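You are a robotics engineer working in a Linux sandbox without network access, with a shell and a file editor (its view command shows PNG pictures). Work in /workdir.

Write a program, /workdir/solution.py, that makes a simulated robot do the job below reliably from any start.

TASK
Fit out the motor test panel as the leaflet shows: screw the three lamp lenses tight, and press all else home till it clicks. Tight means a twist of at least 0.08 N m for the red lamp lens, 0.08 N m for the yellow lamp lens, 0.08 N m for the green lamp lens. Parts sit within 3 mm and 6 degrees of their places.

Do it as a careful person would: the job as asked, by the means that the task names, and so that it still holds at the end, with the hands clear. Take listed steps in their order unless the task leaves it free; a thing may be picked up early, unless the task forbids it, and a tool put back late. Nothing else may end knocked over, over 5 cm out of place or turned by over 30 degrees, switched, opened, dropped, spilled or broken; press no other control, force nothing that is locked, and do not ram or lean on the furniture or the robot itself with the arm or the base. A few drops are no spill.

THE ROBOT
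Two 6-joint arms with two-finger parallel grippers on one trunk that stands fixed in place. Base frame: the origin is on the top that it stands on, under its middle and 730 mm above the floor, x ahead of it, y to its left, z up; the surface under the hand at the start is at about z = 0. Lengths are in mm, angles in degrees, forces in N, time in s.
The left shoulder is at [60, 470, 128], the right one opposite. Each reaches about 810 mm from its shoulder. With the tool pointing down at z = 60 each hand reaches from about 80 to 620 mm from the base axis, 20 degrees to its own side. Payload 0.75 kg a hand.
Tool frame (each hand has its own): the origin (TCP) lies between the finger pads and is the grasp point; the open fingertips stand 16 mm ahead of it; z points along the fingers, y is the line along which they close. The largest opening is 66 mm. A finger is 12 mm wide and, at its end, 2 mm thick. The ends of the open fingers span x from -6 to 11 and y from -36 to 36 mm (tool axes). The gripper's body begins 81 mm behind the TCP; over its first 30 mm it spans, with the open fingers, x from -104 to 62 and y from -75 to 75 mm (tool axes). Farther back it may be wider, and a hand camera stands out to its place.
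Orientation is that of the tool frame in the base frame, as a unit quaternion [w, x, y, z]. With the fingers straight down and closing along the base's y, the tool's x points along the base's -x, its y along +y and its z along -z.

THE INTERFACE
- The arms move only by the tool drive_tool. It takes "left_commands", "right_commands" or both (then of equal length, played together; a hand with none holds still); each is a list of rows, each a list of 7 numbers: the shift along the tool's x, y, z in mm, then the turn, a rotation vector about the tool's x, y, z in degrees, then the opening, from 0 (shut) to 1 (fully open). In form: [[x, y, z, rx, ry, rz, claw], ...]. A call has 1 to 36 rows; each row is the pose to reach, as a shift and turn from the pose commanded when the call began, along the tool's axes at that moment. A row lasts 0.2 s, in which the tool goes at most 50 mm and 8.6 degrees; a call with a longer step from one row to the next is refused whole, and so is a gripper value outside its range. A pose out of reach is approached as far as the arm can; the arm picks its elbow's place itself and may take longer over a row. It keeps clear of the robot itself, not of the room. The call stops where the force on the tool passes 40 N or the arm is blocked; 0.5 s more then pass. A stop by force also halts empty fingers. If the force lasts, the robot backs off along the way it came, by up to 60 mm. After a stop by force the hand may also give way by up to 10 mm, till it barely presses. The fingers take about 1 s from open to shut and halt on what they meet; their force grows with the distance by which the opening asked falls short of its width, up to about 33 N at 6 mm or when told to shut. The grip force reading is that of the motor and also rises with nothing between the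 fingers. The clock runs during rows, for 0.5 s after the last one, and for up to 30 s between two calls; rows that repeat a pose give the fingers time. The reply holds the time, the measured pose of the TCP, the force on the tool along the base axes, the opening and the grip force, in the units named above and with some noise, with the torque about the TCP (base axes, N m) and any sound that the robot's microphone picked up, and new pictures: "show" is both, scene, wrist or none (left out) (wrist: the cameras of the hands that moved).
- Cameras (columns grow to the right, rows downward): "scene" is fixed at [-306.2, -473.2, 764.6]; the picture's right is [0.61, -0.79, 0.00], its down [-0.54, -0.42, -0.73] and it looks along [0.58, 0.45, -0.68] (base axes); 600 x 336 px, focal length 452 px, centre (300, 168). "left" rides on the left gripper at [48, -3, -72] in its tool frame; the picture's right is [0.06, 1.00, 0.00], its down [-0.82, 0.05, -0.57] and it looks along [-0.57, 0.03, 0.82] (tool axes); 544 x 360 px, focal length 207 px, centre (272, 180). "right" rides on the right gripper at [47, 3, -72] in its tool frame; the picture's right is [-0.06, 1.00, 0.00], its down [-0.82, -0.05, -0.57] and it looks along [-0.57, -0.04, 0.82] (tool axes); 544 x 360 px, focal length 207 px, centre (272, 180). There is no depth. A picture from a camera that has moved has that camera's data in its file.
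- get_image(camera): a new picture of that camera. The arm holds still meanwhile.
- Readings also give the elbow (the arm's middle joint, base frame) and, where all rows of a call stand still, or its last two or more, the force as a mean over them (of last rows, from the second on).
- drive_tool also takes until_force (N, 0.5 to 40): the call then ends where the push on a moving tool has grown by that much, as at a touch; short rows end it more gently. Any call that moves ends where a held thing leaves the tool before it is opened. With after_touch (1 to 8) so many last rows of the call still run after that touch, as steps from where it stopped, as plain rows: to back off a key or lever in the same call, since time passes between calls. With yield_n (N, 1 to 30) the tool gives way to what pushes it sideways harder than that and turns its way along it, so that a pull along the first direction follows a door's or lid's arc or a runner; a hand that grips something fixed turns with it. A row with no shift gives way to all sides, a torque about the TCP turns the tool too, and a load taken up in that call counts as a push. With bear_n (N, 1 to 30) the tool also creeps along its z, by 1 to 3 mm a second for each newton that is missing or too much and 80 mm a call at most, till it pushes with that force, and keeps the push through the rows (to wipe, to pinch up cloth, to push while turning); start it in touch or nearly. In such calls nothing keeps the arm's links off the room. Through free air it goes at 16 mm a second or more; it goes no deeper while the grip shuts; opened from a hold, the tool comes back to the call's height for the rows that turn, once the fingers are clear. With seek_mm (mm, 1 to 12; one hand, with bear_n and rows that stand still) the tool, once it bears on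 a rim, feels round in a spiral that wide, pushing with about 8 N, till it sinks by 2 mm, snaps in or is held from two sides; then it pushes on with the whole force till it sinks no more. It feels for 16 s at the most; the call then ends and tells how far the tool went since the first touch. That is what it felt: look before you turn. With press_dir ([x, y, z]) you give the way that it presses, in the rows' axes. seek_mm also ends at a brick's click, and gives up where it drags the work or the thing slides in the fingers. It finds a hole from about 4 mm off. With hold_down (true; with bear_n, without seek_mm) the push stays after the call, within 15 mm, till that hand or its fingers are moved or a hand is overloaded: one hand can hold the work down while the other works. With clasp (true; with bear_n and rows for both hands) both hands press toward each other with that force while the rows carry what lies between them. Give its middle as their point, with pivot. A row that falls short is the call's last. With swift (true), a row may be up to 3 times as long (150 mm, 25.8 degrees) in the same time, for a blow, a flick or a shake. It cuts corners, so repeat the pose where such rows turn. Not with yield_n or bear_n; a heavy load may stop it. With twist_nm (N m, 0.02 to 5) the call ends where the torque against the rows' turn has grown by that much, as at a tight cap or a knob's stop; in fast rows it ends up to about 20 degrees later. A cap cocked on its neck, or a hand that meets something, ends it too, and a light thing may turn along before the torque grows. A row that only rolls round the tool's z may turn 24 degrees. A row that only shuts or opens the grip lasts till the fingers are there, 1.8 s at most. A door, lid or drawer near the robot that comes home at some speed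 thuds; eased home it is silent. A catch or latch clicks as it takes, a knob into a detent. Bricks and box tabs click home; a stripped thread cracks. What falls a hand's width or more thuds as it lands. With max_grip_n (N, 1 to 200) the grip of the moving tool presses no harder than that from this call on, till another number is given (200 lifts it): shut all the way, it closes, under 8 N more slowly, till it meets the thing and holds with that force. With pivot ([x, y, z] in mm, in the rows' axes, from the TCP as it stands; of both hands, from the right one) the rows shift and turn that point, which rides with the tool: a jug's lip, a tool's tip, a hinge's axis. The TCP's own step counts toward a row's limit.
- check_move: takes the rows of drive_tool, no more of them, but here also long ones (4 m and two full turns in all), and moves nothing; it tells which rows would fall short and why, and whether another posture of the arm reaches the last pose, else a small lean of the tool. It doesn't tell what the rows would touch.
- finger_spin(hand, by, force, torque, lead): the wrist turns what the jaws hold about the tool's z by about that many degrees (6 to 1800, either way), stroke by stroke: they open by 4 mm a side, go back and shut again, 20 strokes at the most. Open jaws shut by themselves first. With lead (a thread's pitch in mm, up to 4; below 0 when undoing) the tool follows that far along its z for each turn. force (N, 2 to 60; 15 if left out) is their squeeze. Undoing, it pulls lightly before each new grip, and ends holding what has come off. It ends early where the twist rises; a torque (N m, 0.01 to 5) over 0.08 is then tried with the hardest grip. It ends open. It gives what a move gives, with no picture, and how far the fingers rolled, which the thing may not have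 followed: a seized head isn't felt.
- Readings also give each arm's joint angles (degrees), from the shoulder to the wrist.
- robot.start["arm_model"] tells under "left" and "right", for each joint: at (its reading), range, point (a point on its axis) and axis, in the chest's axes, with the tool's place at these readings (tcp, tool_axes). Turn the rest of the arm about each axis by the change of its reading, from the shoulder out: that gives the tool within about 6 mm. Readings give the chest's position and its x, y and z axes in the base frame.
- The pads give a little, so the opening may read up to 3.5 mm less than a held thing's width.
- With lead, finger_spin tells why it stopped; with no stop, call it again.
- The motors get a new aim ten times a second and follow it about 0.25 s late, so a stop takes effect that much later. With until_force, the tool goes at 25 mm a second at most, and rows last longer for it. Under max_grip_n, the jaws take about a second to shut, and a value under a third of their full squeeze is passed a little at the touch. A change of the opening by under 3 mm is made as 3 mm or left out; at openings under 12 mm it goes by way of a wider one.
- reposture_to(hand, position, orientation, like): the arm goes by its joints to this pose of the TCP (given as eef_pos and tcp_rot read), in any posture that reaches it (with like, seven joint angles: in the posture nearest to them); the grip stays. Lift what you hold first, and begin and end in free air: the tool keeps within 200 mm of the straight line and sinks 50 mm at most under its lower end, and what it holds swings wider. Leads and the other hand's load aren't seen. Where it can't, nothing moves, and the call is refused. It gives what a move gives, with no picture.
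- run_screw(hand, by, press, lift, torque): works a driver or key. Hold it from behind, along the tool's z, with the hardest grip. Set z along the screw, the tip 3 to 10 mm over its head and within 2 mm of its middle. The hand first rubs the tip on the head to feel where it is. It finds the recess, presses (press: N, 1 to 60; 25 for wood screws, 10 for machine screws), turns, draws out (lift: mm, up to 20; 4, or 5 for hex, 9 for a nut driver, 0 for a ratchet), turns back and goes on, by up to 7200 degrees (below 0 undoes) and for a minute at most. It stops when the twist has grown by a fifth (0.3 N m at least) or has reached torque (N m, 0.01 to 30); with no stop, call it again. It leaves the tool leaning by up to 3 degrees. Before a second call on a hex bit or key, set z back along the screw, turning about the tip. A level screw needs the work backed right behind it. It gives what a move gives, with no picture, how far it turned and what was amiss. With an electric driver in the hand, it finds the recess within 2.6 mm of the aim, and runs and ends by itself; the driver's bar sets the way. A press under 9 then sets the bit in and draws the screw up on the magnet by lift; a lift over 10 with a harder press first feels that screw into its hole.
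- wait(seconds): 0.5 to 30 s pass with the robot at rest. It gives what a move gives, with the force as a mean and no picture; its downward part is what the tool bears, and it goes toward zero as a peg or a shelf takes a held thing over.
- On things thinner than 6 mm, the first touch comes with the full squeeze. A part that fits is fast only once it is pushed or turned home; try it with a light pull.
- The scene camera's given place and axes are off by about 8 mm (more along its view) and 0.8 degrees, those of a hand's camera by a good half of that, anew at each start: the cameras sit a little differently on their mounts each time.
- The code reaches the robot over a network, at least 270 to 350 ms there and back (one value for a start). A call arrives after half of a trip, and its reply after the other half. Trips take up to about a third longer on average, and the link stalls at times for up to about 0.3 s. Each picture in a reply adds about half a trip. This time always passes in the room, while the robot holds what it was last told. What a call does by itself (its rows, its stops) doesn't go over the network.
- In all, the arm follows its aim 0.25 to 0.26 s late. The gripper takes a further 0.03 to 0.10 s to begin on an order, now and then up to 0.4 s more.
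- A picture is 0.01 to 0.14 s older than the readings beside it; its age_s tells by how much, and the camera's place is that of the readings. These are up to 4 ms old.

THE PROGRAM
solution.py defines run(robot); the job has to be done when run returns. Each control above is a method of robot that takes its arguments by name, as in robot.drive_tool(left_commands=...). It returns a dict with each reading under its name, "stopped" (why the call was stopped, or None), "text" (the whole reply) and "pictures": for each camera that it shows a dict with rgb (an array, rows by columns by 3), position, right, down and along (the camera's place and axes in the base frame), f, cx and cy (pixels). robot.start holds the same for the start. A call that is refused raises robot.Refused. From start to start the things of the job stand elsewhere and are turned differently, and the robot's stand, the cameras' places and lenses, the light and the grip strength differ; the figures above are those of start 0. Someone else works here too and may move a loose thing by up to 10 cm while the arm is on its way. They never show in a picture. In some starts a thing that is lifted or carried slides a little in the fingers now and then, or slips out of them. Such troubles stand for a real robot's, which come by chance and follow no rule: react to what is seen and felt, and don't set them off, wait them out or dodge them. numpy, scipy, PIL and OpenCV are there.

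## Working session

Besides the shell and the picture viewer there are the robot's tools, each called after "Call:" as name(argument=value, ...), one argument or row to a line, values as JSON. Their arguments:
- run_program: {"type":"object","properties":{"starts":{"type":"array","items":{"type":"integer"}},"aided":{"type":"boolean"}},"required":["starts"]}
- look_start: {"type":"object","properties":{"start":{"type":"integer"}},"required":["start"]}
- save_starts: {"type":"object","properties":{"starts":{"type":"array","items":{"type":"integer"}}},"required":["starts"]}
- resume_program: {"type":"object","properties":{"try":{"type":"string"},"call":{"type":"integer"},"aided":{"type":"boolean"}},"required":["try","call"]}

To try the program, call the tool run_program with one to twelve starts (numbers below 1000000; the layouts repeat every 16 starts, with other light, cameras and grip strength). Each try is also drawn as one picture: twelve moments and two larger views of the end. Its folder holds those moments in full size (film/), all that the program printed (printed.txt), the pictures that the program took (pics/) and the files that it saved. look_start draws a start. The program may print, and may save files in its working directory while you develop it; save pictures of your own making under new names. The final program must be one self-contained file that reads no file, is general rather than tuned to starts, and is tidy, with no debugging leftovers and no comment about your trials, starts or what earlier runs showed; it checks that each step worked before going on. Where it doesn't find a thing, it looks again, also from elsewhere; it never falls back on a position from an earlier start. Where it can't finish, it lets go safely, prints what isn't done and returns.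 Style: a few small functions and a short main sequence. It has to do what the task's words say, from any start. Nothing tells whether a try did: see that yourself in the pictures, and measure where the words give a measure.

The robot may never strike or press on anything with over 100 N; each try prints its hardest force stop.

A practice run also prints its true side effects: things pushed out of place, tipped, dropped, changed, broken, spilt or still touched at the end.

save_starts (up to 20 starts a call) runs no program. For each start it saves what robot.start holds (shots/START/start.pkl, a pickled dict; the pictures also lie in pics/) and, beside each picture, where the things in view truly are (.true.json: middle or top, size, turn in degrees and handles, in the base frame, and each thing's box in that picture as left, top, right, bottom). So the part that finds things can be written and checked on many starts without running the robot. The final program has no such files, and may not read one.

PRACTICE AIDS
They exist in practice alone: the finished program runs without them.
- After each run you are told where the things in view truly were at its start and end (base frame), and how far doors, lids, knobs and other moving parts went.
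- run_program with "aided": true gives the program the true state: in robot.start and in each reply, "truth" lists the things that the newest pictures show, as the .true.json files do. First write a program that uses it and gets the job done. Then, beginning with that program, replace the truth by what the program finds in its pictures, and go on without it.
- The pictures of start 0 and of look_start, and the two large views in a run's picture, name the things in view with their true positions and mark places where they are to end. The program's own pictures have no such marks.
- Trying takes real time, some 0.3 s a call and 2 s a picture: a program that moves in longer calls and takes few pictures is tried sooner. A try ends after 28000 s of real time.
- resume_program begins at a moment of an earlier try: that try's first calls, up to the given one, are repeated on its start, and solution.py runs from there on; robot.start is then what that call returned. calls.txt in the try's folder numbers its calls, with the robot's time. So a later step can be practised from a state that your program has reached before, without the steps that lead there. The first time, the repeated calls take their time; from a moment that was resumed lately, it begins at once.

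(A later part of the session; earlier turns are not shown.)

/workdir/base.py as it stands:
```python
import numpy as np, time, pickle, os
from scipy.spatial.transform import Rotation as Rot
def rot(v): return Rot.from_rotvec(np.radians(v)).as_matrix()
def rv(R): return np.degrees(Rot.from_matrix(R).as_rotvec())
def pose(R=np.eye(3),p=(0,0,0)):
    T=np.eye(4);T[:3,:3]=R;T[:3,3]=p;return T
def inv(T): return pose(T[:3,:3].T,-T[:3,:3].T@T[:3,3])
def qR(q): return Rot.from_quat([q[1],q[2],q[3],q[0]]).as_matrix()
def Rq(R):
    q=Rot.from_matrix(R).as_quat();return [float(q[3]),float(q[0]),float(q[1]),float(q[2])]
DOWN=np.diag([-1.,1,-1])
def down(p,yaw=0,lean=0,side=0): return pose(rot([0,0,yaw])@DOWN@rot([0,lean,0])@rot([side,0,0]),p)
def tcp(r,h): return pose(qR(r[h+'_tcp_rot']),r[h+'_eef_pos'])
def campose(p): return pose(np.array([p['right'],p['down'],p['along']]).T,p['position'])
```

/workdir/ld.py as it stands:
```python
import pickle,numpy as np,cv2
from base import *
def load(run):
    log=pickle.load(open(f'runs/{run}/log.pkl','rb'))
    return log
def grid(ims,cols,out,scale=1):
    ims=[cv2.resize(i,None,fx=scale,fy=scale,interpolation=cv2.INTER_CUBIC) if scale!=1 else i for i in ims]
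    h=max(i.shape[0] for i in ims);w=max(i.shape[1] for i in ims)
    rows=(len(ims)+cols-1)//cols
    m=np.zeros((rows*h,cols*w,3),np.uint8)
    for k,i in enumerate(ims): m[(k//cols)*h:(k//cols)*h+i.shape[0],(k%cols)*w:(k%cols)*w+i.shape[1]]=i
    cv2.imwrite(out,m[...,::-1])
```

View /workdir/v/a.png

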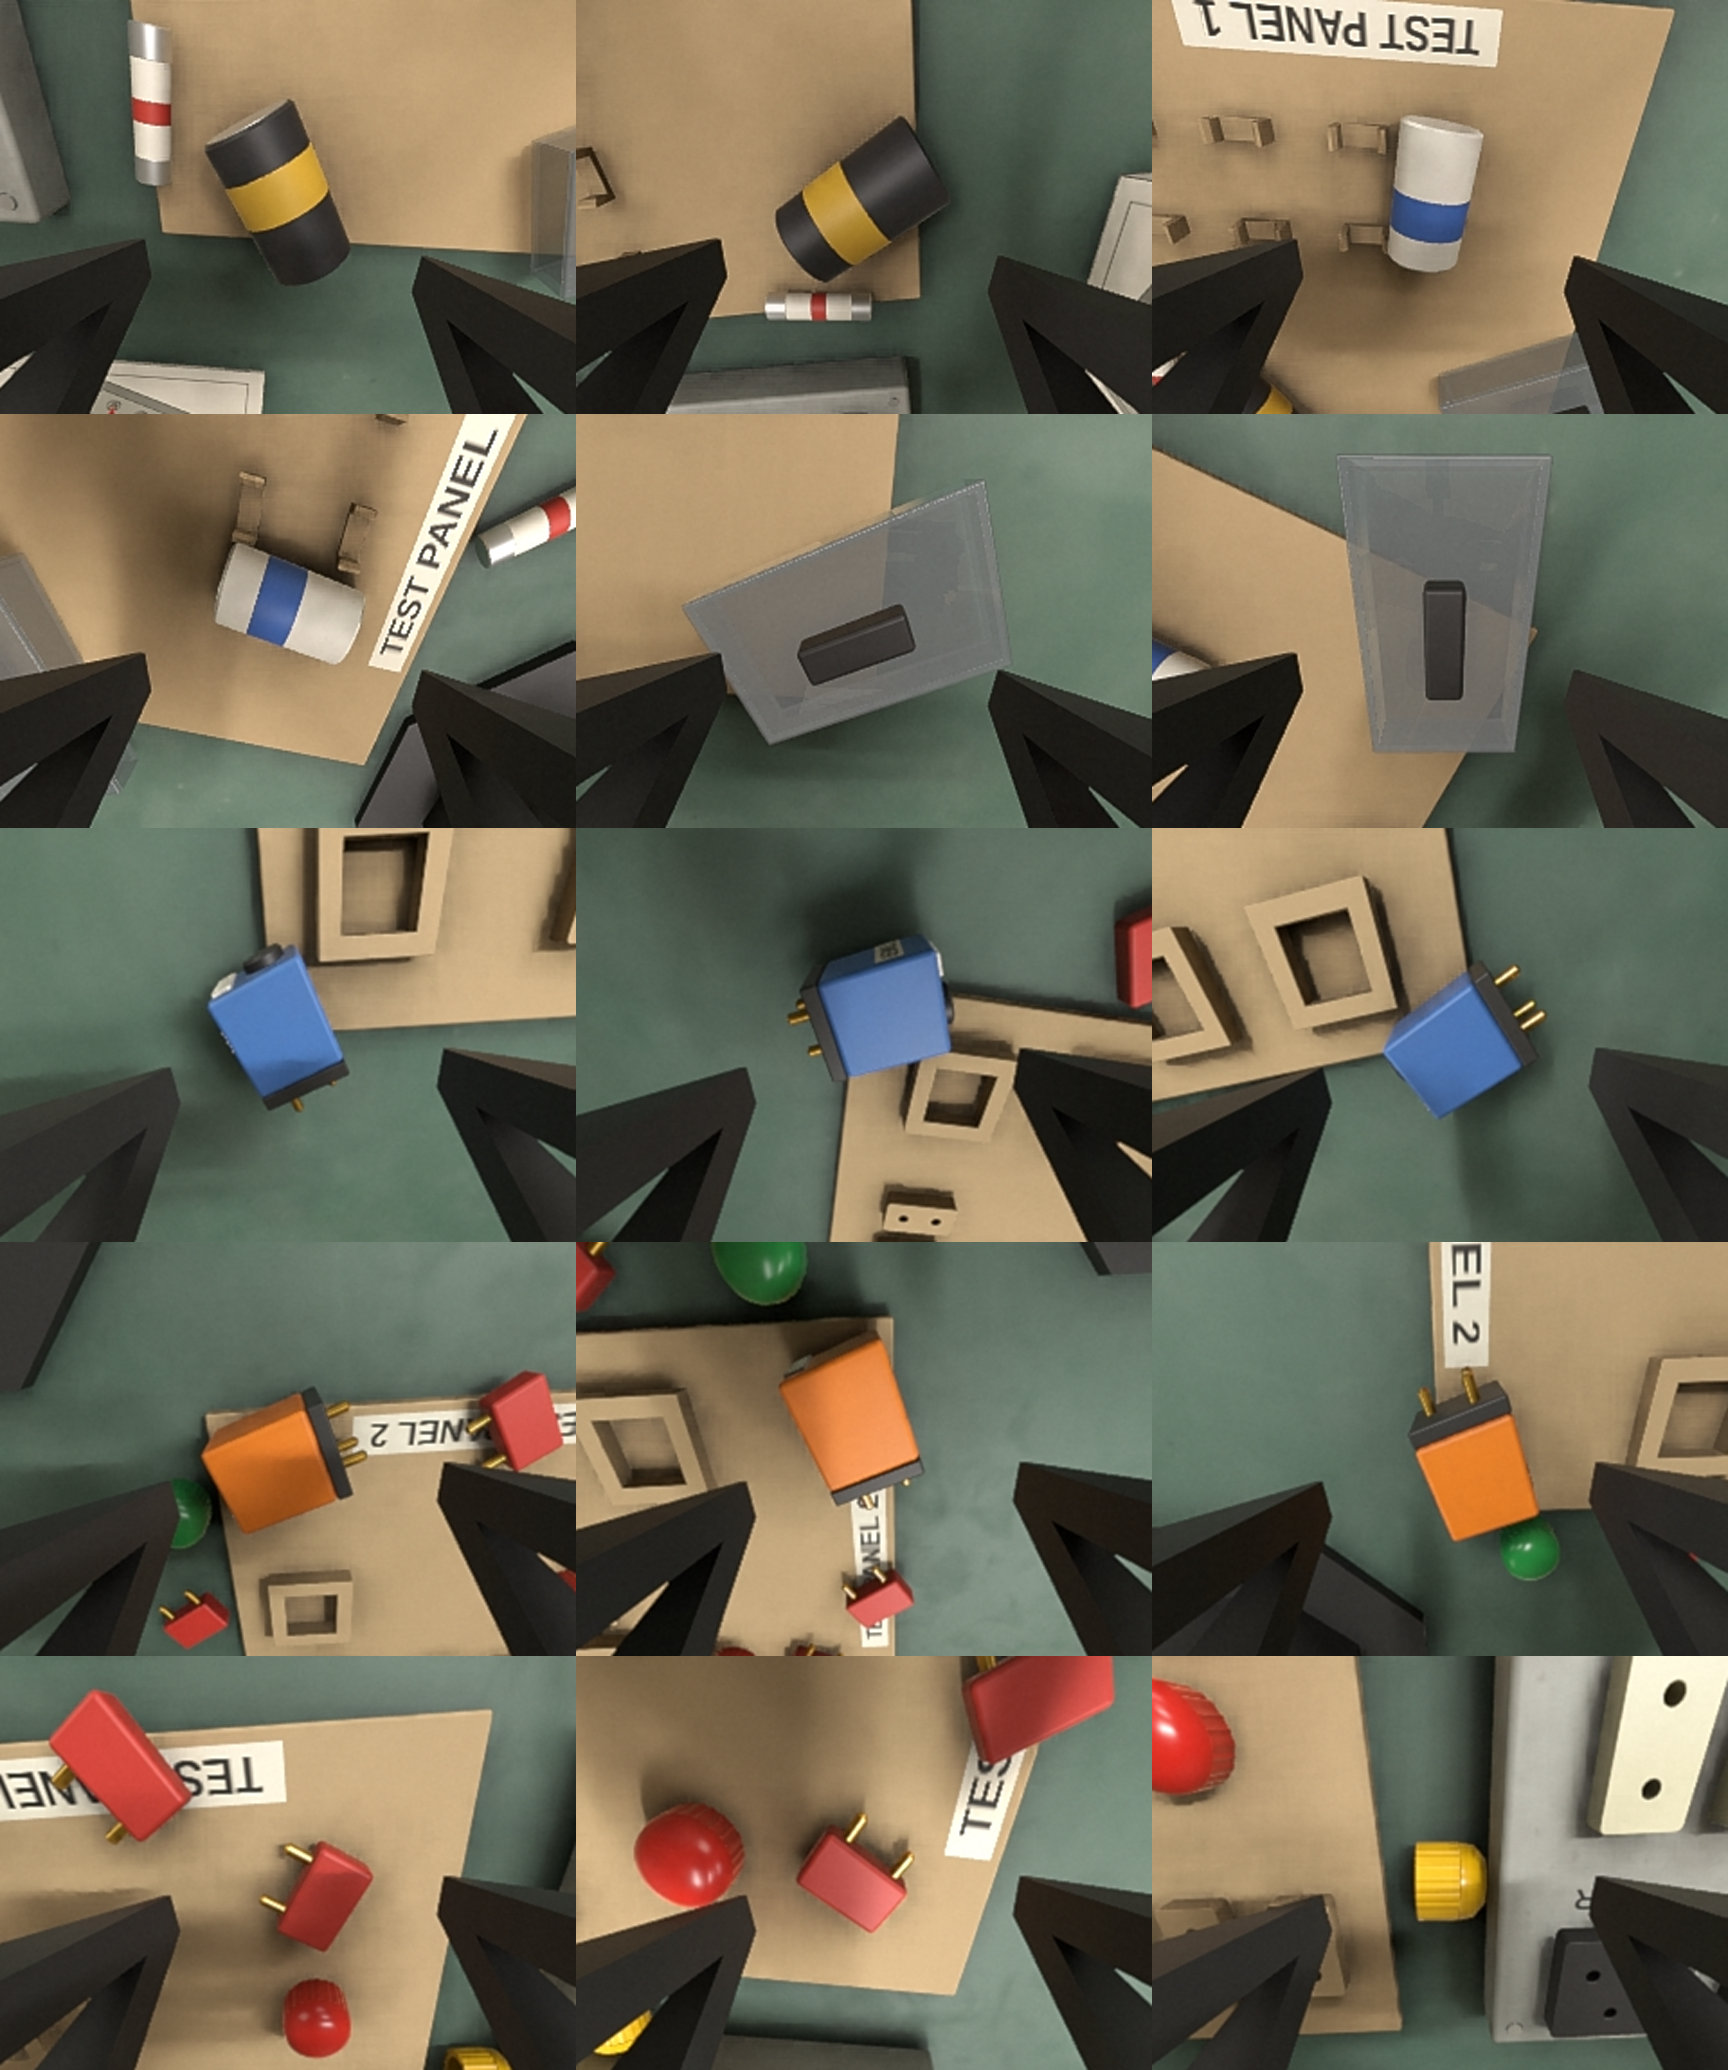

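```bash
cd /workdir; cat >> base.py <<'E'
SIDE={'left':1,'right':-1}
UP,FORE,HAND,BEND=305.94,300.0,199.8,11.31
def Rz(a): c,s=np.cos(np.radians(a)),np.sin(np.radians(a));return np.array([[c,-s,0],[s,c,0],[0,0,1.]])
def Ry(a): c,s=np.cos(np.radians(a)),np.sin(np.radians(a));return np.array([[c,0,s],[0,1.,0],[-s,0,c]])
def fk(h,q):
    m=-SIDE[h]
    A=Rz(m*q[0]);p=np.array([60,470*SIDE[h],128.])+A@Ry(q[1]+BEND)[:,2]*UP
    B=A@Ry(q[1]+q[2]);p=p+B[:,2]*FORE
    R=B@Rz(m*q[3])@Ry(q[4])@Rz(m*q[5])
    return pose(R,p+R[:,2]*HAND)
def ik(h,T,flip=False):
    m=-SIDE[h]
    w=T[:3,3]-T[:3,2]*HAND-[60,470*SIDE[h],128.]
    r=np.hypot(w[0],w[1]);d=np.hypot(r,w[2])
    if d>UP+FORE-.5: return None
    a=np.degrees(np.arctan2(w[1],w[0]))
    e=np.degrees(np.arccos((d*d-UP*UP-FORE*FORE)/(2*UP*FORE)))
    s=np.degrees(np.arctan2(r,w[2])-np.arccos((d*d+UP*UP-FORE*FORE)/(2*UP*d)))
    W=(Rz(a)@Ry(s+e)).T@T[:3,:3]
    g=-1 if flip else 1
    q=np.degrees([np.arctan2(g*W[1,2],g*W[0,2]),g*np.arccos(np.clip(W[2,2],-1,1)),np.arctan2(g*W[2,1],-g*W[2,0])])
    return np.array([m*a,s-BEND,e+BEND,m*q[0],q[1],m*q[2]])
def jq(r,h): return np.array(r[h+'_joint angles'])[[0,1,3,4,5,6]]
E
python3 -c "
from base import *
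for i in range(0,16,3):
    s=pickle.load(open('shots/%d/start.pkl'%i,'rb'))
    for h in SIDE:
        q=np.array(s['arm_model'][h]['at'])[[0,1,3,4,5,6]]
        print(np.round(fk(h,q)[:3,3]-s[h+'_eef_pos'],2),np.round(ik(h,tcp(s,h))-q,2), np.round((inv(tcp(s,h))@campose(s['pictures'][h]))[:3,3],1),np.round(rv((inv(tcp(s,h))@campose(s['pictures'][h]))[:3,:3]),1))
"
cat base.py > solution.py; cat >> solution.py <<'E'
def run(robot):
    log=[];cmd={};t0=time.time()
    print(t0)
    def rep(h,T,tag):
        try: r=robot.reposture_to(hand=h,position=[float(x) for x in T[:3,3]],orientation=Rq(T[:3,:3]))
        except robot.Refused as e:
            print(tag,'refused',e);return
        cmd[h]=T;r.update(tag=tag,h=h,cmd=T,kind='rep');log.append(r);return r
    def drive(h,Ts,tag,claw=1.,show='none'):
        t=time.time()
        rows=[]
        for T in Ts:
            d=inv(cmd[h])@T;rows.append([*map(float,d[:3,3]),*map(float,rv(d[:3,:3])),claw])
        r=robot.drive_tool(**{h+'_commands':rows},show=show)
        cmd[h]=Ts[-1];r.update(tag=tag,h=h,cmd=Ts[-1],kind='drive',real=time.time()-t);log.append(r);return r
    def pic(c,tag):
        r=robot.get_image(camera=c);r.update(tag=tag,cam=c,kind='pic');log.append(r);return r
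    sh=lambda T,v: pose(T[:3,:3],T[:3,3]+v)
    rep('right',down([250,-300,250]),'r0')
    P=[t for t in robot.start['truth'] if t['name']=='test panel'][0]['centre']
    T=down([P[0],P[1]+60,130]);rep('left',T,'f')
    for ax in range(3):
        for sg in (1,-1):
            for k in range(7):
                T=sh(T,np.eye(3)[ax]*sg*(3 if ax==2 else 1.5));drive('left',[T],'step%d%+d'%(ax,sg))
    for k in range(3):
        r=robot.wait(seconds=2);r.update(tag='wait',h='left',cmd=T,kind='drive',real=0);log.append(r)
    for c in (1,.75,.5,.25,0,.25,.5,1):
        drive('left',[T],'claw',c,'wrist')
    rep('left',down([250,150,200],-90,-55),'look')
    for yaw in (0,90,-90,-125):
        if rep('right',down([250,-60,130],yaw),'g'): pic('left','g%d'%yaw)
    rep('right',down([250,-300,250]),'r0')
    Lf=[t for t in robot.start['truth'] if 'leaflet' in t['name']]
    if Lf:
        c=Lf[0]['centre']
        for dy,z in ((110,230),(0,230),(-110,230),(110,140),(0,140),(-110,140)):
            if rep('left',down([c[0]-(90 if z>200 else 140),c[1]+dy,z],0,-25),'leaf'): pic('left','leaf')
    pickle.dump(log,open('log.pkl','wb'))
    print(time.time()-t0)
E
```

```text
[ 0.21 -0.39 -0.35] [-0.01 -0.12  0.11 -0.   -0.03  0.06] [ 46.9  -3.4 -71.1] [-28.1 -26.4  83.7]
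[ 0.35  0.32 -0.  ] [-0.   -0.16  0.22  0.02 -0.13  0.03] [ 47.6   1.7 -72.5] [-26.8 -28.5  90.2]
[ 0.21 -0.31 -0.32] [ 0.02 -0.15  0.17 -0.04 -0.09  0.01] [ 47.7  -3.7 -71.5] [-28.1 -26.4  83.6]
[ 0.2   0.3  -0.13] [ 0.03 -0.11  0.12 -0.07 -0.06  0.11] [ 48.4   2.5 -72.4] [-26.9 -28.5  90.2]
[ 0.16 -0.28 -0.41] [ 0.02 -0.2   0.27 -0.04 -0.15  0.03] [ 48.1  -2.5 -71.2] [-28.2 -26.4  83.6]
[ 0.29  0.16 -0.09] [ 0.05 -0.12  0.13 -0.07 -0.09  0.08] [ 47.6   3.5 -72.6] [-26.9 -28.5  90.2]
[ 0.26 -0.16 -0.43] [ 0.03 -0.25  0.37 -0.04 -0.21 -0.01] [ 47.6  -2.2 -71.3] [-28.1 -26.3  83.7]
[ 0.29  0.48 -0.1 ] [ 0.02 -0.14  0.14 -0.06 -0.06  0.08] [ 46.8   3.6 -72.6] [-26.8 -28.4  90.3]
[ 0.21 -0.44 -0.08] [-0.01 -0.16  0.21 -0.02 -0.12  0.01] [ 48.2  -2.7 -71.3] [-28.2 -26.4  83.6]
[ 0.2   0.51 -0.16] [-0.01 -0.24  0.33 -0.03 -0.24  0.06] [ 47.2   3.7 -72.3] [-26.8 -28.6  90.1]
[ 0.09 -0.5  -0.33] [ 0.01 -0.14  0.15 -0.07 -0.05  0.09] [ 47.   -3.2 -71.1] [-28.1 -26.4  83.7]
[ 0.13  0.51 -0.13] [-0.02 -0.2   0.24 -0.02 -0.19 -0.02] [ 47.4   2.3 -72.2] [-26.8 -28.5  90.2]
```

Call:
run_program(
  starts=[0,5,10,14],
  aided=true,
)

```text
start 0: the program ran to its end; ended at 97 s after 75 calls; force stops 0; side effects: none; picture: runs/004_start0/film.png
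truly, at the start (base frame, mm): cartridge fuse middle [344.0, 235.0, 16.0], turned 83.0 degrees; cartridge fuse middle [148.0, 327.0, 7.0], turned 131.0 degrees; cartridge fuse middle [187.0, 240.0, 16.0], turned -121.0 degrees; fuse cover middle [353.0, 449.0, 31.0], turned -66.0 degrees; black capacitor middle [371.0, 285.0, 27.0], turned 117.0 degrees; white capacitor middle [239.0, 378.0, 24.0], turned -97.0 degrees; link plug middle [282.0, -387.0, 7.0], turned 142.0 degrees; link plug middle [223.0, -183.0, 16.0], turned -107.0 degrees; link plug middle [186.0, -239.0, 16.0], turned 98.0 degrees; orange relay middle [189.0, -327.0, 26.0], turned -92.0 degrees; blue timer middle [389.0, -355.0, 26.0], turned -57.0 degrees; red lamp lens middle [275.0, -183.0, 22.0], turned 15.0 degrees; yellow lamp lens middle [321.0, -104.0, 13.0], turned -2.0 degrees; green lamp lens middle [217.0, -379.0, 13.0], turned 146.0 degrees; test panel middle [280.0, 50.0, 26.0], turned -90.0 degrees; test panel leaflet middle [570.0, 65.0, 133.0], turned -93.0 degrees
truly, at the end (base frame, mm): cartridge fuse middle [344.0, 235.0, 16.0], turned 83.0 degrees; cartridge fuse middle [148.0, 327.0, 7.0], turned 131.0 degrees; cartridge fuse middle [187.0, 240.0, 16.0], turned -121.0 degrees; fuse cover middle [353.0, 449.0, 31.0], turned -66.0 degrees; black capacitor middle [371.0, 285.0, 27.0], turned 117.0 degrees; white capacitor middle [239.0, 378.0, 24.0], turned -97.0 degrees; link plug middle [282.0, -387.0, 7.0], turned 142.0 degrees; link plug middle [223.0, -183.0, 16.0], turned -107.0 degrees; link plug middle [186.0, -239.0, 16.0], turned 98.0 degrees; orange relay middle [189.0, -327.0, 26.0], turned -92.0 degrees; blue timer middle [389.0, -355.0, 26.0], turned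 -57.0 degrees; red lamp lens middle [275.0, -183.0, 22.0], turned 15.0 degrees; yellow lamp lens middle [321.0, -104.0, 13.0], turned -2.0 degrees; green lamp lens middle [217.0, -379.0, 13.0], turned 146.0 degrees; test panel leaflet middle [570.0, 65.0, 133.0], turned -93.0 degrees; test panel middle [280.0, 50.0, 26.0], turned -90.0 degrees
1798381117.9635868
leaf refused it found no way there; nothing moved
leaf refused it found no way there; nothing moved
149.66883850097656

start 5: the program ran to its end; ended at 87 s after 65 calls; force stops 0; side effects: none; picture: runs/004_start5/film.png
truly, at the start (base frame, mm): cartridge fuse middle [437.0, 331.0, 7.0], turned 19.0 degrees; cartridge fuse middle [286.0, 445.0, 16.0], turned -31.0 degrees; cartridge fuse middle [240.0, 310.0, 20.0], turned -90.0 degrees; fuse cover middle [380.0, 428.0, 31.0], turned -7.0 degrees; black capacitor middle [308.0, 259.0, 18.0], turned -91.0 degrees; white capacitor middle [198.0, 495.0, 24.0], turned -21.0 degrees; link plug middle [324.0, -269.0, 26.0], turned 98.0 degrees; link plug middle [212.0, -292.0, 16.0], turned -26.0 degrees; link plug middle [417.0, -269.0, 7.0], turned 81.0 degrees; orange relay middle [306.0, -204.0, 26.0], turned 88.0 degrees; blue timer middle [151.0, -223.0, 22.0], turned 175.0 degrees; red lamp lens middle [287.0, -89.0, 22.0], turned -153.0 degrees; yellow lamp lens middle [409.0, -187.0, 17.0], turned 152.0 degrees; green lamp lens middle [276.0, -329.0, 13.0], turned 170.0 degrees; test panel middle [280.0, 100.0, 26.0], turned -90.0 degrees; fuse board middle [285.0, 395.0, 12.0], turned -90.0 degrees
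truly, at the end (base frame, mm): cartridge fuse middle [437.0, 331.0, 7.0], turned 19.0 degrees; cartridge fuse middle [286.0, 445.0, 16.0], turned -31.0 degrees; cartridge fuse middle [240.0, 310.0, 20.0], turned -90.0 degrees; fuse cover middle [380.0, 428.0, 31.0], turned -7.0 degrees; black capacitor middle [308.0, 259.0, 18.0], turned -91.0 degrees; white capacitor middle [198.0, 495.0, 24.0], turned -21.0 degrees; link plug middle [324.0, -269.0, 26.0], turned 98.0 degrees; link plug middle [212.0, -292.0, 16.0], turned -26.0 degrees; link plug middle [417.0, -269.0, 7.0], turned 81.0 degrees; orange relay middle [306.0, -204.0, 26.0], turned 88.0 degrees; blue timer middle [151.0, -223.0, 22.0], turned 175.0 degrees; red lamp lens middle [287.0, -89.0, 22.0], turned -153.0 degrees; yellow lamp lens middle [409.0, -187.0, 17.0], turned 152.0 degrees; green lamp lens middle [276.0, -329.0, 13.0], turned 170.0 degrees; test panel middle [280.0, 100.0, 26.0], turned -90.0 degrees; relay board middle [285.0, -195.0, 10.0], turned -90.0 degrees
1798381118.71349
127.43365406990051

start 10: the program ran to its end; ended at 102 s after 77 calls; force stops 0; side effects: none; picture: runs/004_start10/film.png
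truly, at the start (base frame, mm): cartridge fuse middle [253.0, 438.0, 16.0], turned -95.0 degrees; cartridge fuse middle [219.0, 505.0, 16.0], turned -169.0 degrees; cartridge fuse middle [435.0, 574.0, 7.0], turned 32.0 degrees; fuse cover middle [355.0, 511.0, 31.0], turned -65.0 degrees; black capacitor middle [394.0, 363.0, 27.0], turned 158.0 degrees; white capacitor middle [197.0, 645.0, 15.0], turned -46.0 degrees; link plug middle [365.0, -259.0, 16.0], turned -105.0 degrees; link plug middle [324.0, -94.0, 16.0], turned 168.0 degrees; link plug middle [430.0, -135.0, 16.0], turned -61.0 degrees; orange relay middle [250.0, -215.0, 26.0], turned 2.0 degrees; blue timer middle [475.0, -192.0, 17.0], turned -109.0 degrees; red lamp lens middle [403.0, -15.0, 17.0], turned -89.0 degrees; yellow lamp lens middle [517.0, -40.0, 13.0], turned 96.0 degrees; green lamp lens middle [517.0, -236.0, 13.0], turned -79.0 degrees; test panel leaflet middle [586.0, 213.0, 133.0], turned -90.0 degrees; test panel middle [330.0, 150.0, 26.0], turned -90.0 degrees
truly, at the end (base frame, mm): cartridge fuse middle [253.0, 438.0, 16.0], turned -95.0 degrees; cartridge fuse middle [219.0, 505.0, 16.0], turned -169.0 degrees; cartridge fuse middle [435.0, 574.0, 7.0], turned 32.0 degrees; fuse cover middle [355.0, 511.0, 31.0], turned -65.0 degrees; black capacitor middle [394.0, 363.0, 27.0], turned 158.0 degrees; white capacitor middle [197.0, 645.0, 15.0], turned -46.0 degrees; link plug middle [365.0, -259.0, 16.0], turned -105.0 degrees; link plug middle [324.0, -94.0, 16.0], turned 168.0 degrees; link plug middle [430.0, -135.0, 16.0], turned -61.0 degrees; orange relay middle [250.0, -215.0, 26.0], turned 2.0 degrees; blue timer middle [475.0, -192.0, 17.0], turned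 -109.0 degrees; red lamp lens middle [403.0, -15.0, 17.0], turned -89.0 degrees; yellow lamp lens middle [517.0, -40.0, 13.0], turned 96.0 degrees; green lamp lens middle [517.0, -236.0, 13.0], turned -79.0 degrees; test panel middle [330.0, 150.0, 26.0], turned -90.0 degrees; test panel leaflet middle [586.0, 213.0, 133.0], turned -90.0 degrees
1798381121.1785567
153.67458534240723

start 14: the program ran to its end; ended at 100 s after 74 calls; force stops 0; side effects: none; picture: runs/004_start14/film.png
truly, at the start (base frame, mm): cartridge fuse middle [297.0, 287.0, 16.0], turned -167.0 degrees; cartridge fuse middle [253.0, 489.0, 16.0], turned -155.0 degrees; cartridge fuse middle [243.0, 325.0, 16.0], turned 151.0 degrees; fuse cover middle [442.0, 407.0, 31.0], turned 172.0 degrees; black capacitor middle [390.0, 484.0, 27.0], turned -68.0 degrees; white capacitor middle [333.0, 486.0, 24.0], turned -27.0 degrees; link plug middle [250.0, -253.0, 16.0], turned -83.0 degrees; link plug middle [458.0, -153.0, 9.0], turned 21.0 degrees; orange relay middle [475.0, -297.0, 21.0], turned -31.0 degrees; blue timer middle [465.0, -208.0, 22.0], turned 0.0 degrees; red lamp lens middle [209.0, -78.0, 13.0], turned 1.0 degrees; yellow lamp lens middle [354.0, -150.0, 22.0], turned -149.0 degrees; green lamp lens middle [332.0, -225.0, 22.0], turned -99.0 degrees; test panel middle [330.0, 100.0, 26.0], turned -90.0 degrees; relay board middle [335.0, -195.0, 10.0], turned -90.0 degrees; test panel leaflet middle [627.0, 23.0, 133.0], turned -89.0 degrees
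truly, at the end (base frame, mm): cartridge fuse middle [297.0, 287.0, 16.0], turned -167.0 degrees; cartridge fuse middle [253.0, 489.0, 16.0], turned -155.0 degrees; cartridge fuse middle [243.0, 325.0, 16.0], turned 151.0 degrees; fuse cover middle [442.0, 407.0, 31.0], turned 172.0 degrees; black capacitor middle [390.0, 484.0, 27.0], turned -68.0 degrees; white capacitor middle [333.0, 486.0, 24.0], turned -27.0 degrees; link plug middle [250.0, -253.0, 16.0], turned -83.0 degrees; link plug middle [458.0, -153.0, 9.0], turned 21.0 degrees; link plug middle [202.0, -303.0, 15.0], turned -163.0 degrees; orange relay middle [475.0, -297.0, 21.0], turned -31.0 degrees; blue timer middle [465.0, -208.0, 22.0], turned 0.0 degrees; red lamp lens middle [209.0, -78.0, 13.0], turned 1.0 degrees; yellow lamp lens middle [354.0, -150.0, 22.0], turned -149.0 degrees; green lamp lens middle [332.0, -225.0, 22.0], turned -99.0 degrees; test panel leaflet middle [627.0, 23.0, 133.0], turned -89.0 degrees; test panel middle [330.0, 100.0, 26.0], turned -90.0 degrees
1798381116.5671422
leaf refused it found no way there; nothing moved
leaf refused it found no way there; nothing moved
leaf refused it found no way there; nothing moved
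152.45815420150757
```

```bash
cd /workdir; ls runs; tail -n 5 runs/00[4-7]*/printed.txt
```

```text
002_start4
003_start0
004_start0
004_start10
004_start14
004_start5
==> runs/004_start0/printed.txt <==
1798381117.9635868
leaf refused it found no way there; nothing moved
leaf refused it found no way there; nothing moved
149.66883850097656

==> runs/004_start10/printed.txt <==
1798381121.1785567
153.67458534240723

==> runs/004_start14/printed.txt <==
1798381116.5671422
leaf refused it found no way there; nothing moved
leaf refused it found no way there; nothing moved
leaf refused it found no way there; nothing moved
152.45815420150757

==> runs/004_start5/printed.txt <==
1798381118.71349
127.43365406990051
```

```bash
cd /workdir; python3 -c "
from ld import *
L=load('004_start10')
I=[r['pictures']['left']['rgb'][::-1,::-1] for r in L if r['tag']=='leaf' and r['kind']=='pic']
grid([i[100:360,60:490] for i in I],2,'v/a.png',2)
I=[r['pictures']['left']['rgb'][::-1,::-1] for r in L if r['tag'][0]=='g' and r['kind']=='pic']
grid([i[60:360,100:450] for i in I],2,'v/b.png',2)
"
```

```text
(no output)
```

View /workdir/v/a.png

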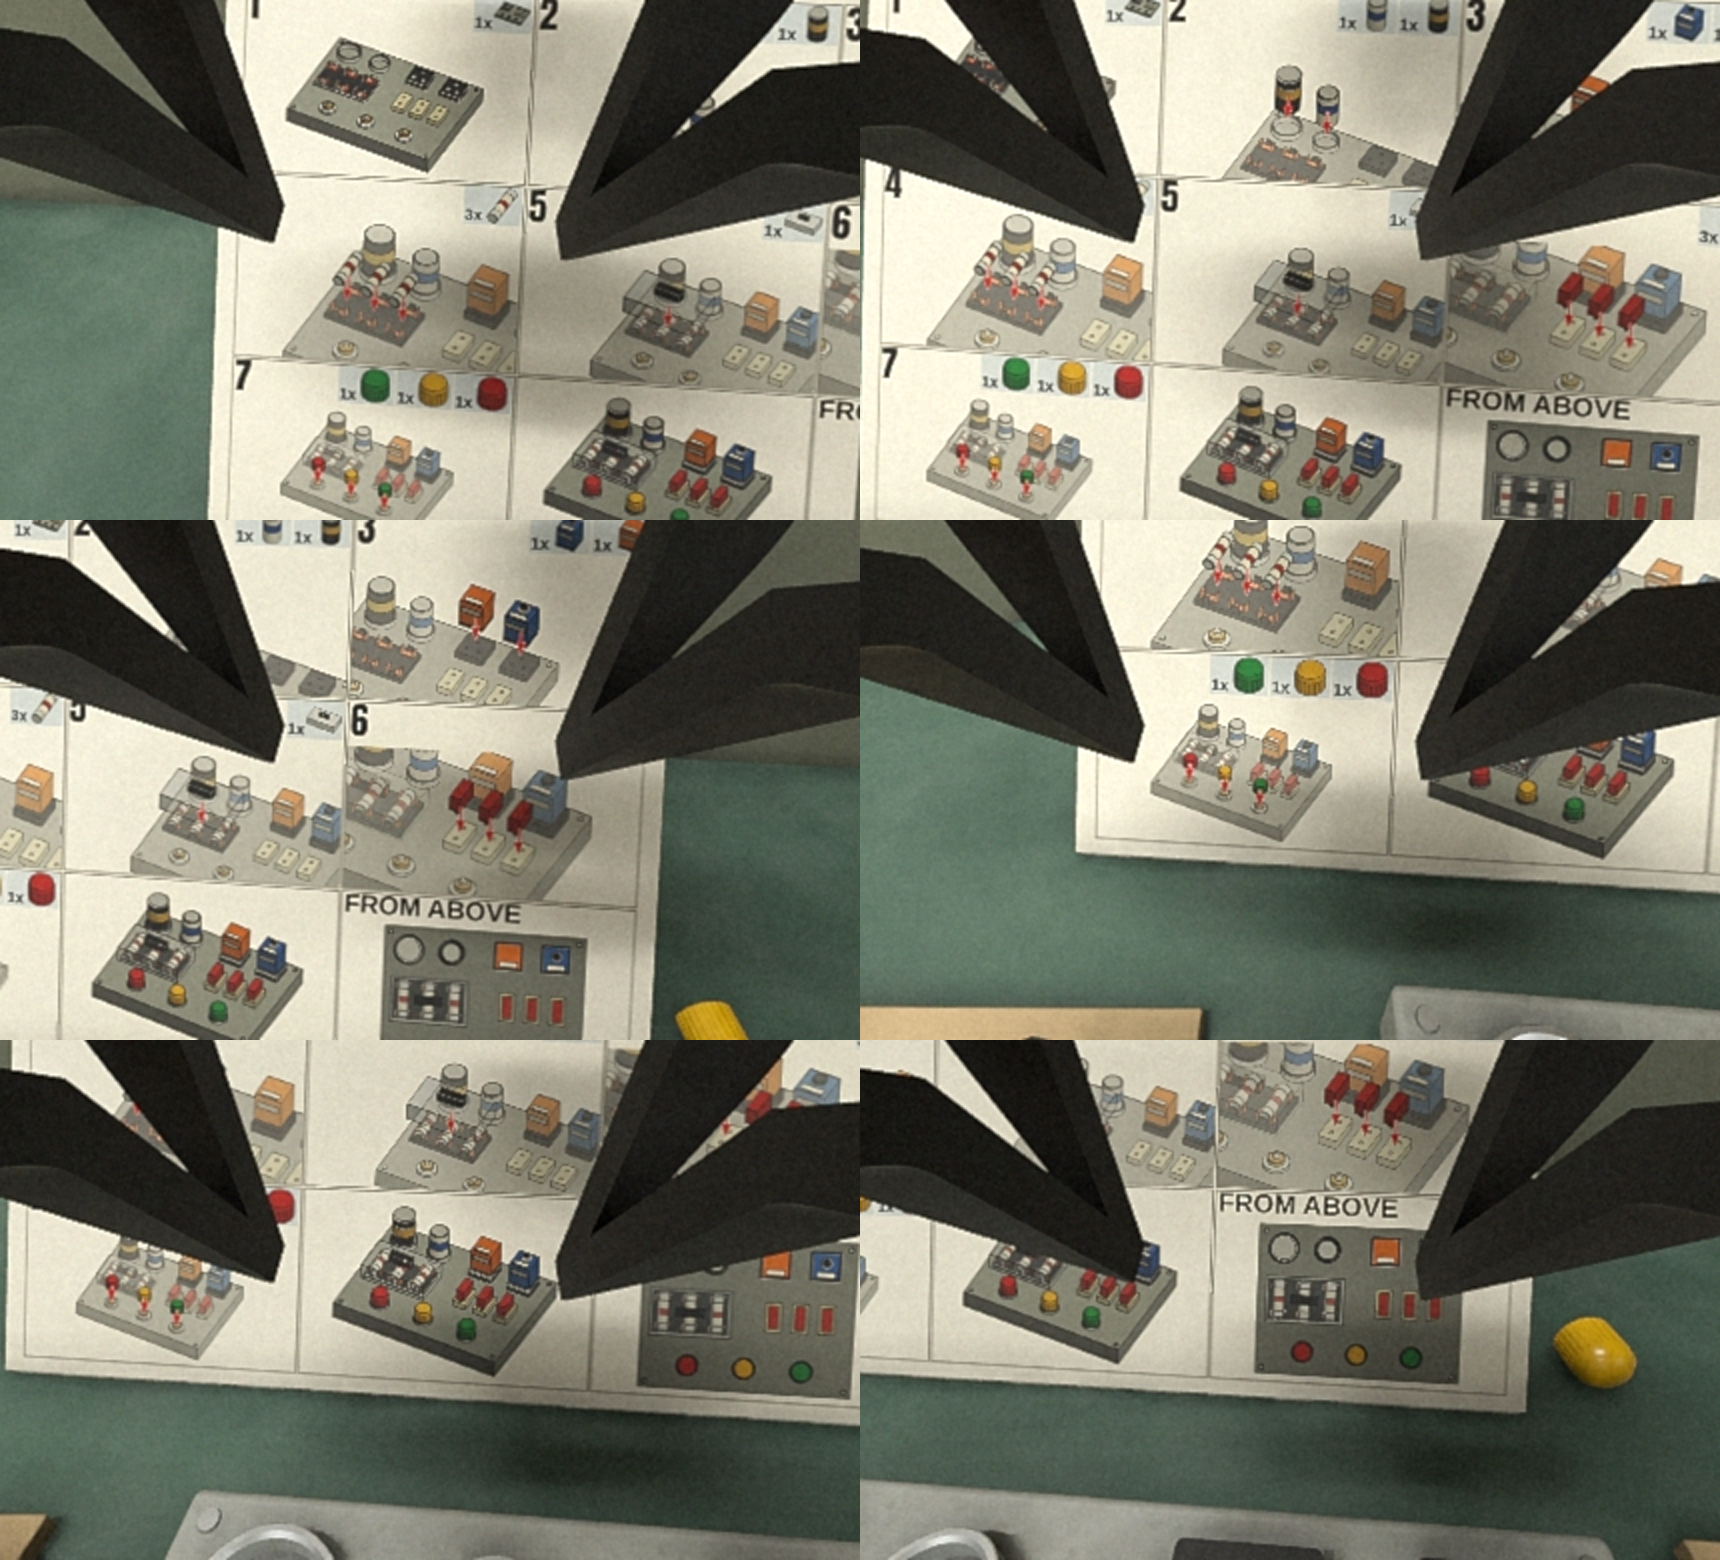

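View /workdir/v/b.png

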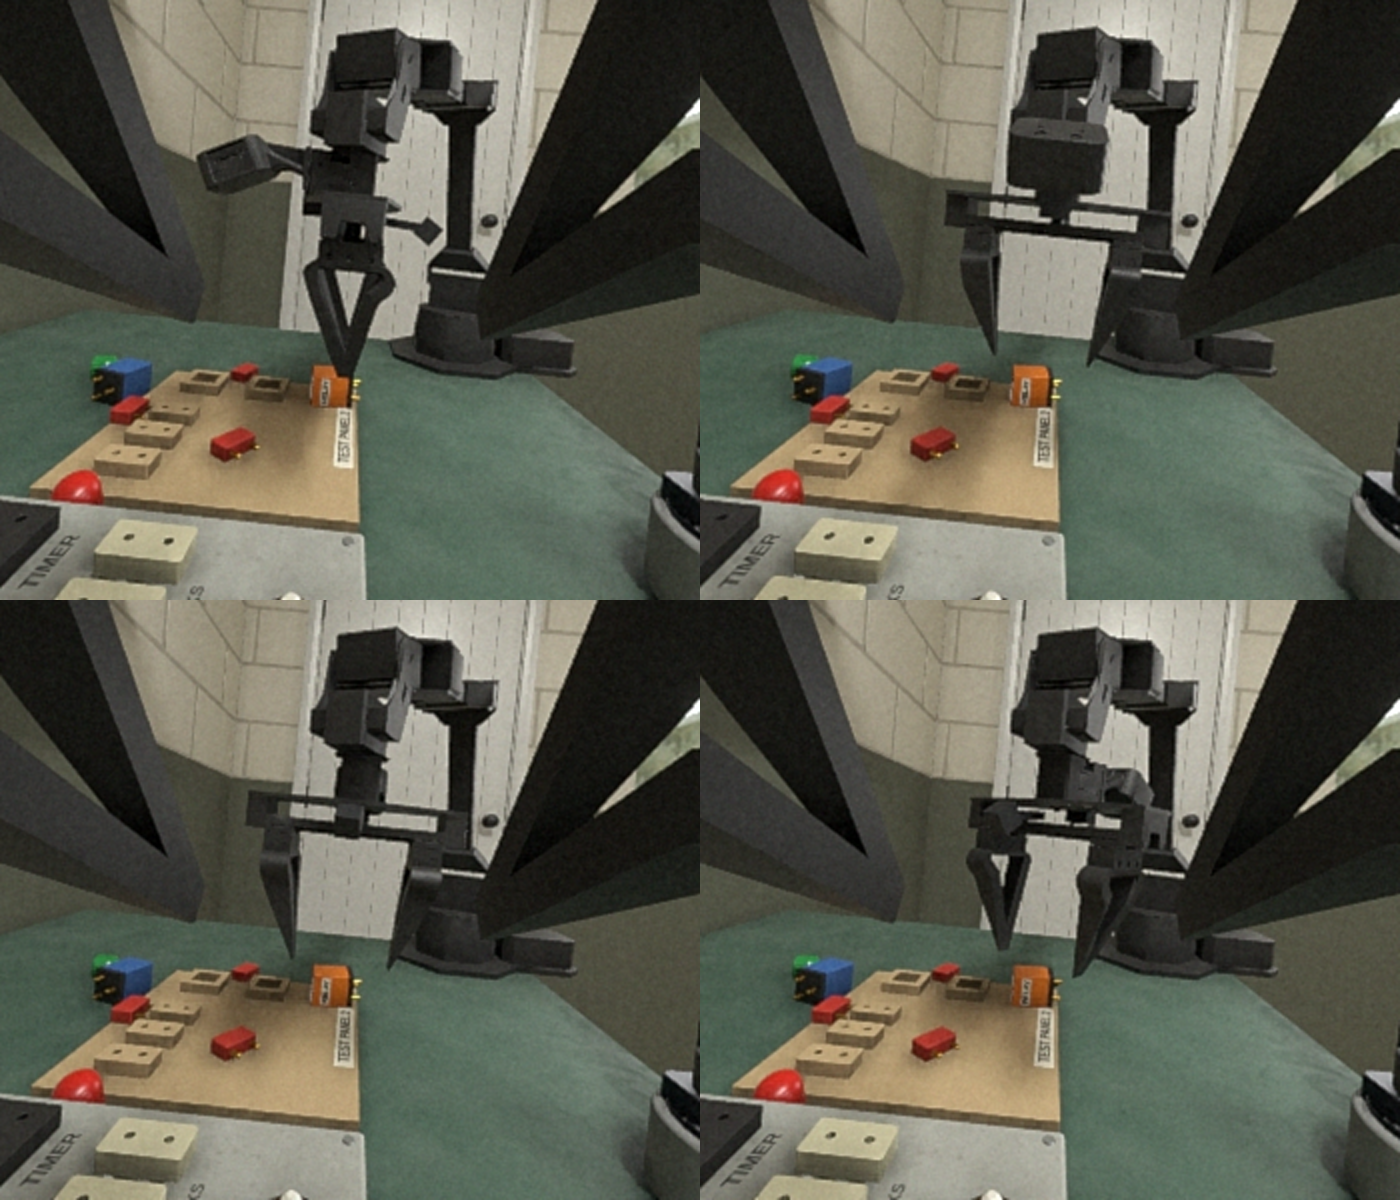

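```bash
cd /workdir; python3 -c "
from ld import *
np.set_printoptions(suppress=True,precision=1,linewidth=200)
for run in ('004_start0',):
  L=load(run)
  prev=None
  for r in L:
    if r['kind']=='pic' or r['h']!='left' or r['tag'] in('claw',): continue
    h=r['h'];qc=ik(h,r['cmd']);qm=ik(h,tcp(r,h))
    print(r['tag'].ljust(8),'cmd',r['cmd'][:3,3],'meas',np.array(r[h+'_eef_pos']),'e',np.array2string(qm-qc,precision=2),'F',np.array(r[h+'_contact_force']),r['clock'],round(r.get('real',0),1))
    if r['tag']=='look':break
  print([ (r['left_finger_gap'],r['left_finger_force'],r['clock']) for r in L if r['tag']=='claw'])
"
```

```text
f        cmd [280. 110. 130.] meas [280.9 110.6 114.9] e [-0.15  2.15 -0.15  0.02  0.16 -0.16] F [  8.8 -12.1   1.1] 3.2 0
step0+1  cmd [281.5 110.  130. ] meas [280.4 111.  114.2] e [ 0.07  1.83  0.46 -0.02 -0.29  0.07] F [ 5.1 -8.1 -1.7] 4.2 1.2
step0+1  cmd [283. 110. 130.] meas [280.7 111.2 114.3] e [ 0.19  1.68  0.66 -0.02 -0.34  0.2 ] F [ 1.9 -4.4 -3.2] 5.2 1.2
step0+1  cmd [284.5 110.  130. ] meas [281.6 111.5 114.7] e [ 0.24  1.55  0.77 -0.03 -0.32  0.25] F [-1.3  1.5 -5.3] 6.2 1.9
step0+1  cmd [286. 110. 130.] meas [282.5 112.1 115. ] e [ 0.24  1.32  1.05  0.03 -0.46  0.23] F [-1.6  1.6 -5.4] 7.2 1.2
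step0+1  cmd [287.5 110.  130. ] meas [284.3 112.1 115.9] e [ 0.22  1.19  1.05 -0.01 -0.49  0.23] F [-4.3  4.3 -5. ] 8.2 1.2
step0+1  cmd [289. 110. 130.] meas [285.7 112.  116.9] e [ 0.23  0.98  1.16  0.01 -0.64  0.23] F [-4.5  5.3 -5.1] 9.2 1.2
step0+1  cmd [290.5 110.  130. ] meas [286.9 111.6 119. ] e [ 0.34  0.86  0.92 -0.1  -0.34  0.25] F [-6.5  8.  -5.3] 10.2 1.2
step0-1  cmd [289. 110. 130.] meas [287.7 111.2 120.2] e [ 0.12  0.99  0.49 -0.13 -0.2   0.04] F [-2.3  2.7 -2.1] 11.3 1.4
step0-1  cmd [287.5 110.  130. ] meas [287.7 111.1 120.3] e [-0.04  1.15  0.24 -0.13 -0.11 -0.12] F [-1.7  2.8 -1.2] 12.3 1.6
step0-1  cmd [286. 110. 130.] meas [286.9 110.6 120.3] e [-0.09  1.29  0.02 -0.13 -0.04 -0.05] F [ 1.9 -0.2 -1.1] 13.3 0.8
step0-1  cmd [284.5 110.  130. ] meas [286.1 110.3 120.3] e [-0.15  1.41 -0.15 -0.13  0.01 -0.11] F [ 4.4 -6.3  0.7] 14.3 1.0
step0-1  cmd [283. 110. 130.] meas [284.6 110.3 119.6] e [-0.17  1.55 -0.21 -0.09  0.09 -0.14] F [ 6.3 -8.6  1.6] 15.4 1.0
step0-1  cmd [281.5 110.  130. ] meas [282.8 110.8 118.4] e [-0.16  1.67 -0.14 -0.11  0.16 -0.13] F [ 6.4 -9.9  2.8] 16.4 0.8
step0-1  cmd [280. 110. 130.] meas [281.1 111.8 116.6] e [-0.22  1.85 -0.04 -0.09  0.29 -0.19] F [  7.7 -10.9   1.9] 17.4 1.5
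step1+1  cmd [280.  111.5 130. ] meas [280.5 112.5 115.4] e [-0.11  2.09 -0.14 -0.05  0.31 -0.09] F [  7.8 -12.3   1.6] 18.4 0.9
step1+1  cmd [280. 113. 130.] meas [279.5 113.8 114.8] e [ 0.05  2.12 -0.06 -0.11  0.29  0.08] F [  7.7 -12.9   1.4] 19.4 0.7
step1+1  cmd [280.  114.5 130. ] meas [278.9 115.1 114.4] e [ 0.14  2.12  0.03 -0.11  0.2   0.17] F [  7.7 -12.4   1. ] 20.4 0.7
step1+1  cmd [280. 116. 130.] meas [278.7 115.7 115.1] e [ 0.24  2.1  -0.08 -0.15  0.17  0.28] F [  7.1 -13.4   0.9] 21.5 0.9
step1+1  cmd [280.  117.5 130. ] meas [279.2 117.  115.5] e [ 0.2   2.16 -0.23 -0.15  0.27  0.24] F [  7.4 -13.    0.2] 22.5 1.4
step1+1  cmd [280. 119. 130.] meas [279.1 118.6 115.5] e [ 0.19  2.24 -0.33 -0.12  0.45  0.22] F [  6.9 -13.    2.4] 23.5 0.7
step1+1  cmd [280.  120.5 130. ] meas [278.3 120.3 115.6] e [ 0.27  2.13 -0.18 -0.12  0.41  0.31] F [  7.4 -13.3   1.2] 24.6 0.6
step1-1  cmd [280. 119. 130.] meas [278.3 120.4 115.6] e [ 0.15  1.88  0.18 -0.12  0.3   0.19] F [ 3.5 -5.5 -0.7] 25.6 0.6
step1-1  cmd [280.  117.5 130. ] meas [278.3 120.3 115.7] e [ 0.05  1.66  0.47 -0.12  0.23  0.08] F [-0.8 -1.  -2.6] 26.6 0.6
step1-1  cmd [280. 116. 130.] meas [278.9 119.8 116.2] e [-0.07  1.43  0.7  -0.16  0.07 -0.03] F [-2.7  4.8 -4.1] 27.6 1.1
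step1-1  cmd [280.  114.5 130. ] meas [279.4 118.6 117.5] e [-0.16  1.19  0.77 -0.13 -0.02 -0.13] F [-2.3  5.8 -4.2] 28.7 0.6
step1-1  cmd [280. 113. 130.] meas [279.7 117.1 119. ] e [-0.19  0.87  0.93 -0.15 -0.27 -0.15] F [-4.2  7.5 -4.8] 29.7 0.6
step1-1  cmd [280.  111.5 130. ] meas [279.2 114.9 120.9] e [-0.1   0.67  0.84 -0.12 -0.23 -0.07] F [-6.5  9.5 -4.2] 30.7 0.7
step1-1  cmd [280. 110. 130.] meas [279.  114.1 121.6] e [-0.08  0.46  1.   -0.21 -0.24 -0.02] F [-4.5 10.7 -2.9] 31.7 0.5
step2+1  cmd [280. 110. 133.] meas [279.4 112.6 125.5] e [-0.04  0.61  0.6  -0.15 -0.09 -0.01] F [-5.4  9.5 -4.3] 32.7 1.1
step2+1  cmd [280. 110. 136.] meas [279.3 113.4 125.7] e [-0.11  0.7   1.02 -0.11 -0.44 -0.08] F [-4.   9.3 -4.6] 33.7 0.6
step2+1  cmd [280. 110. 139.] meas [278.9 113.2 128.2] e [-0.04  0.87  0.87 -0.13 -0.21 -0.01] F [-3.9  8.7 -4.4] 34.7 0.7
step2+1  cmd [280. 110. 142.] meas [278.5 113.3 130. ] e [-0.02  0.96  0.98 -0.1  -0.25  0.01] F [-2.9  6.5 -5.5] 35.7 0.6
step2+1  cmd [280. 110. 145.] meas [278.2 112.5 132.4] e [ 0.1   1.13  0.85 -0.15 -0.19  0.14] F [-2.9  7.1 -6.4] 36.7 0.6
step2+1  cmd [280. 110. 148.] meas [278.4 112.3 134.5] e [ 0.12  1.26  0.83 -0.21 -0.21  0.17] F [-3.   5.6 -6.1] 37.7 1.3
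step2+1  cmd [280. 110. 151.] meas [278.6 112.3 137.3] e [ 0.05  1.31  0.8  -0.11 -0.17  0.08] F [-2.5  6.5 -6.4] 38.7 0.8
step2-1  cmd [280. 110. 148.] meas [278.6 112.1 137.7] e [ 0.07  1.22  0.28 -0.11  0.45  0.09] F [ 0.  -0.9 -1.8] 39.7 0.8
step2-1  cmd [280. 110. 145.] meas [279.2 110.5 137. ] e [ 0.14  1.07  0.03 -0.17  0.28  0.17] F [ 4.5 -6.6  3.7] 40.8 1.0
step2-1  cmd [280. 110. 142.] meas [279.6 110.3 136.1] e [ 0.09  0.89 -0.13 -0.15  0.36  0.13] F [ 4.2 -6.   4.4] 41.8 1.3
step2-1  cmd [280. 110. 139.] meas [279.6 110.1 133.6] e [ 0.15  0.87 -0.2  -0.25  0.39  0.21] F [ 4.1 -6.   3.1] 42.8 2.7
step2-1  cmd [280. 110. 136.] meas [279.6 110.1 131.8] e [ 0.13  0.76 -0.27 -0.19  0.47  0.17] F [ 2.9 -4.6  5.1] 43.8 2.1
step2-1  cmd [280. 110. 133.] meas [279.4 110.5 129.2] e [ 0.09  0.6  -0.12 -0.13  0.38  0.12] F [ 2.8 -3.   5.1] 44.9 2.1
step2-1  cmd [280. 110. 130.] meas [279.6 110.1 127.2] e [ 0.09  0.47 -0.13 -0.11  0.27  0.11] F [ 1.8 -4.1  5.4] 45.9 2.3
wait     cmd [280. 110. 130.] meas [279.5 110.5 126.6] e [ 0.1   0.49 -0.04 -0.17  0.26  0.14] F [ 0.9 -1.2  4.3] 48.7 0
wait     cmd [280. 110. 130.] meas [279.2 110.8 125.9] e [ 0.09  0.55  0.01 -0.13  0.3   0.13] F [ 0.  -0.6  2.6] 51.5 0
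wait     cmd [280. 110. 130.] meas [279.1 111.  125.4] e [ 0.09  0.54  0.13 -0.13  0.2   0.12] F [ 0.2 -2.3  3.5] 54.4 0
look     cmd [250. 150. 200.] meas [249.7 148.8 191.1] e [ 0.23  1.32  0.01 -0.37  0.04  0.25] F [ 7.3 -7.2  2.3] 68.3 0
[(66.0, 0.0, 55.4), (50.0, 0.0, 56.7), (33.0, 0.1, 58.1), (16.0, 0.1, 59.6), (0.0, 25.8, 61.0), (16.0, 0.1, 62.3), (33.0, 0.1, 63.6), (66.0, 0.0, 65.2)]
```

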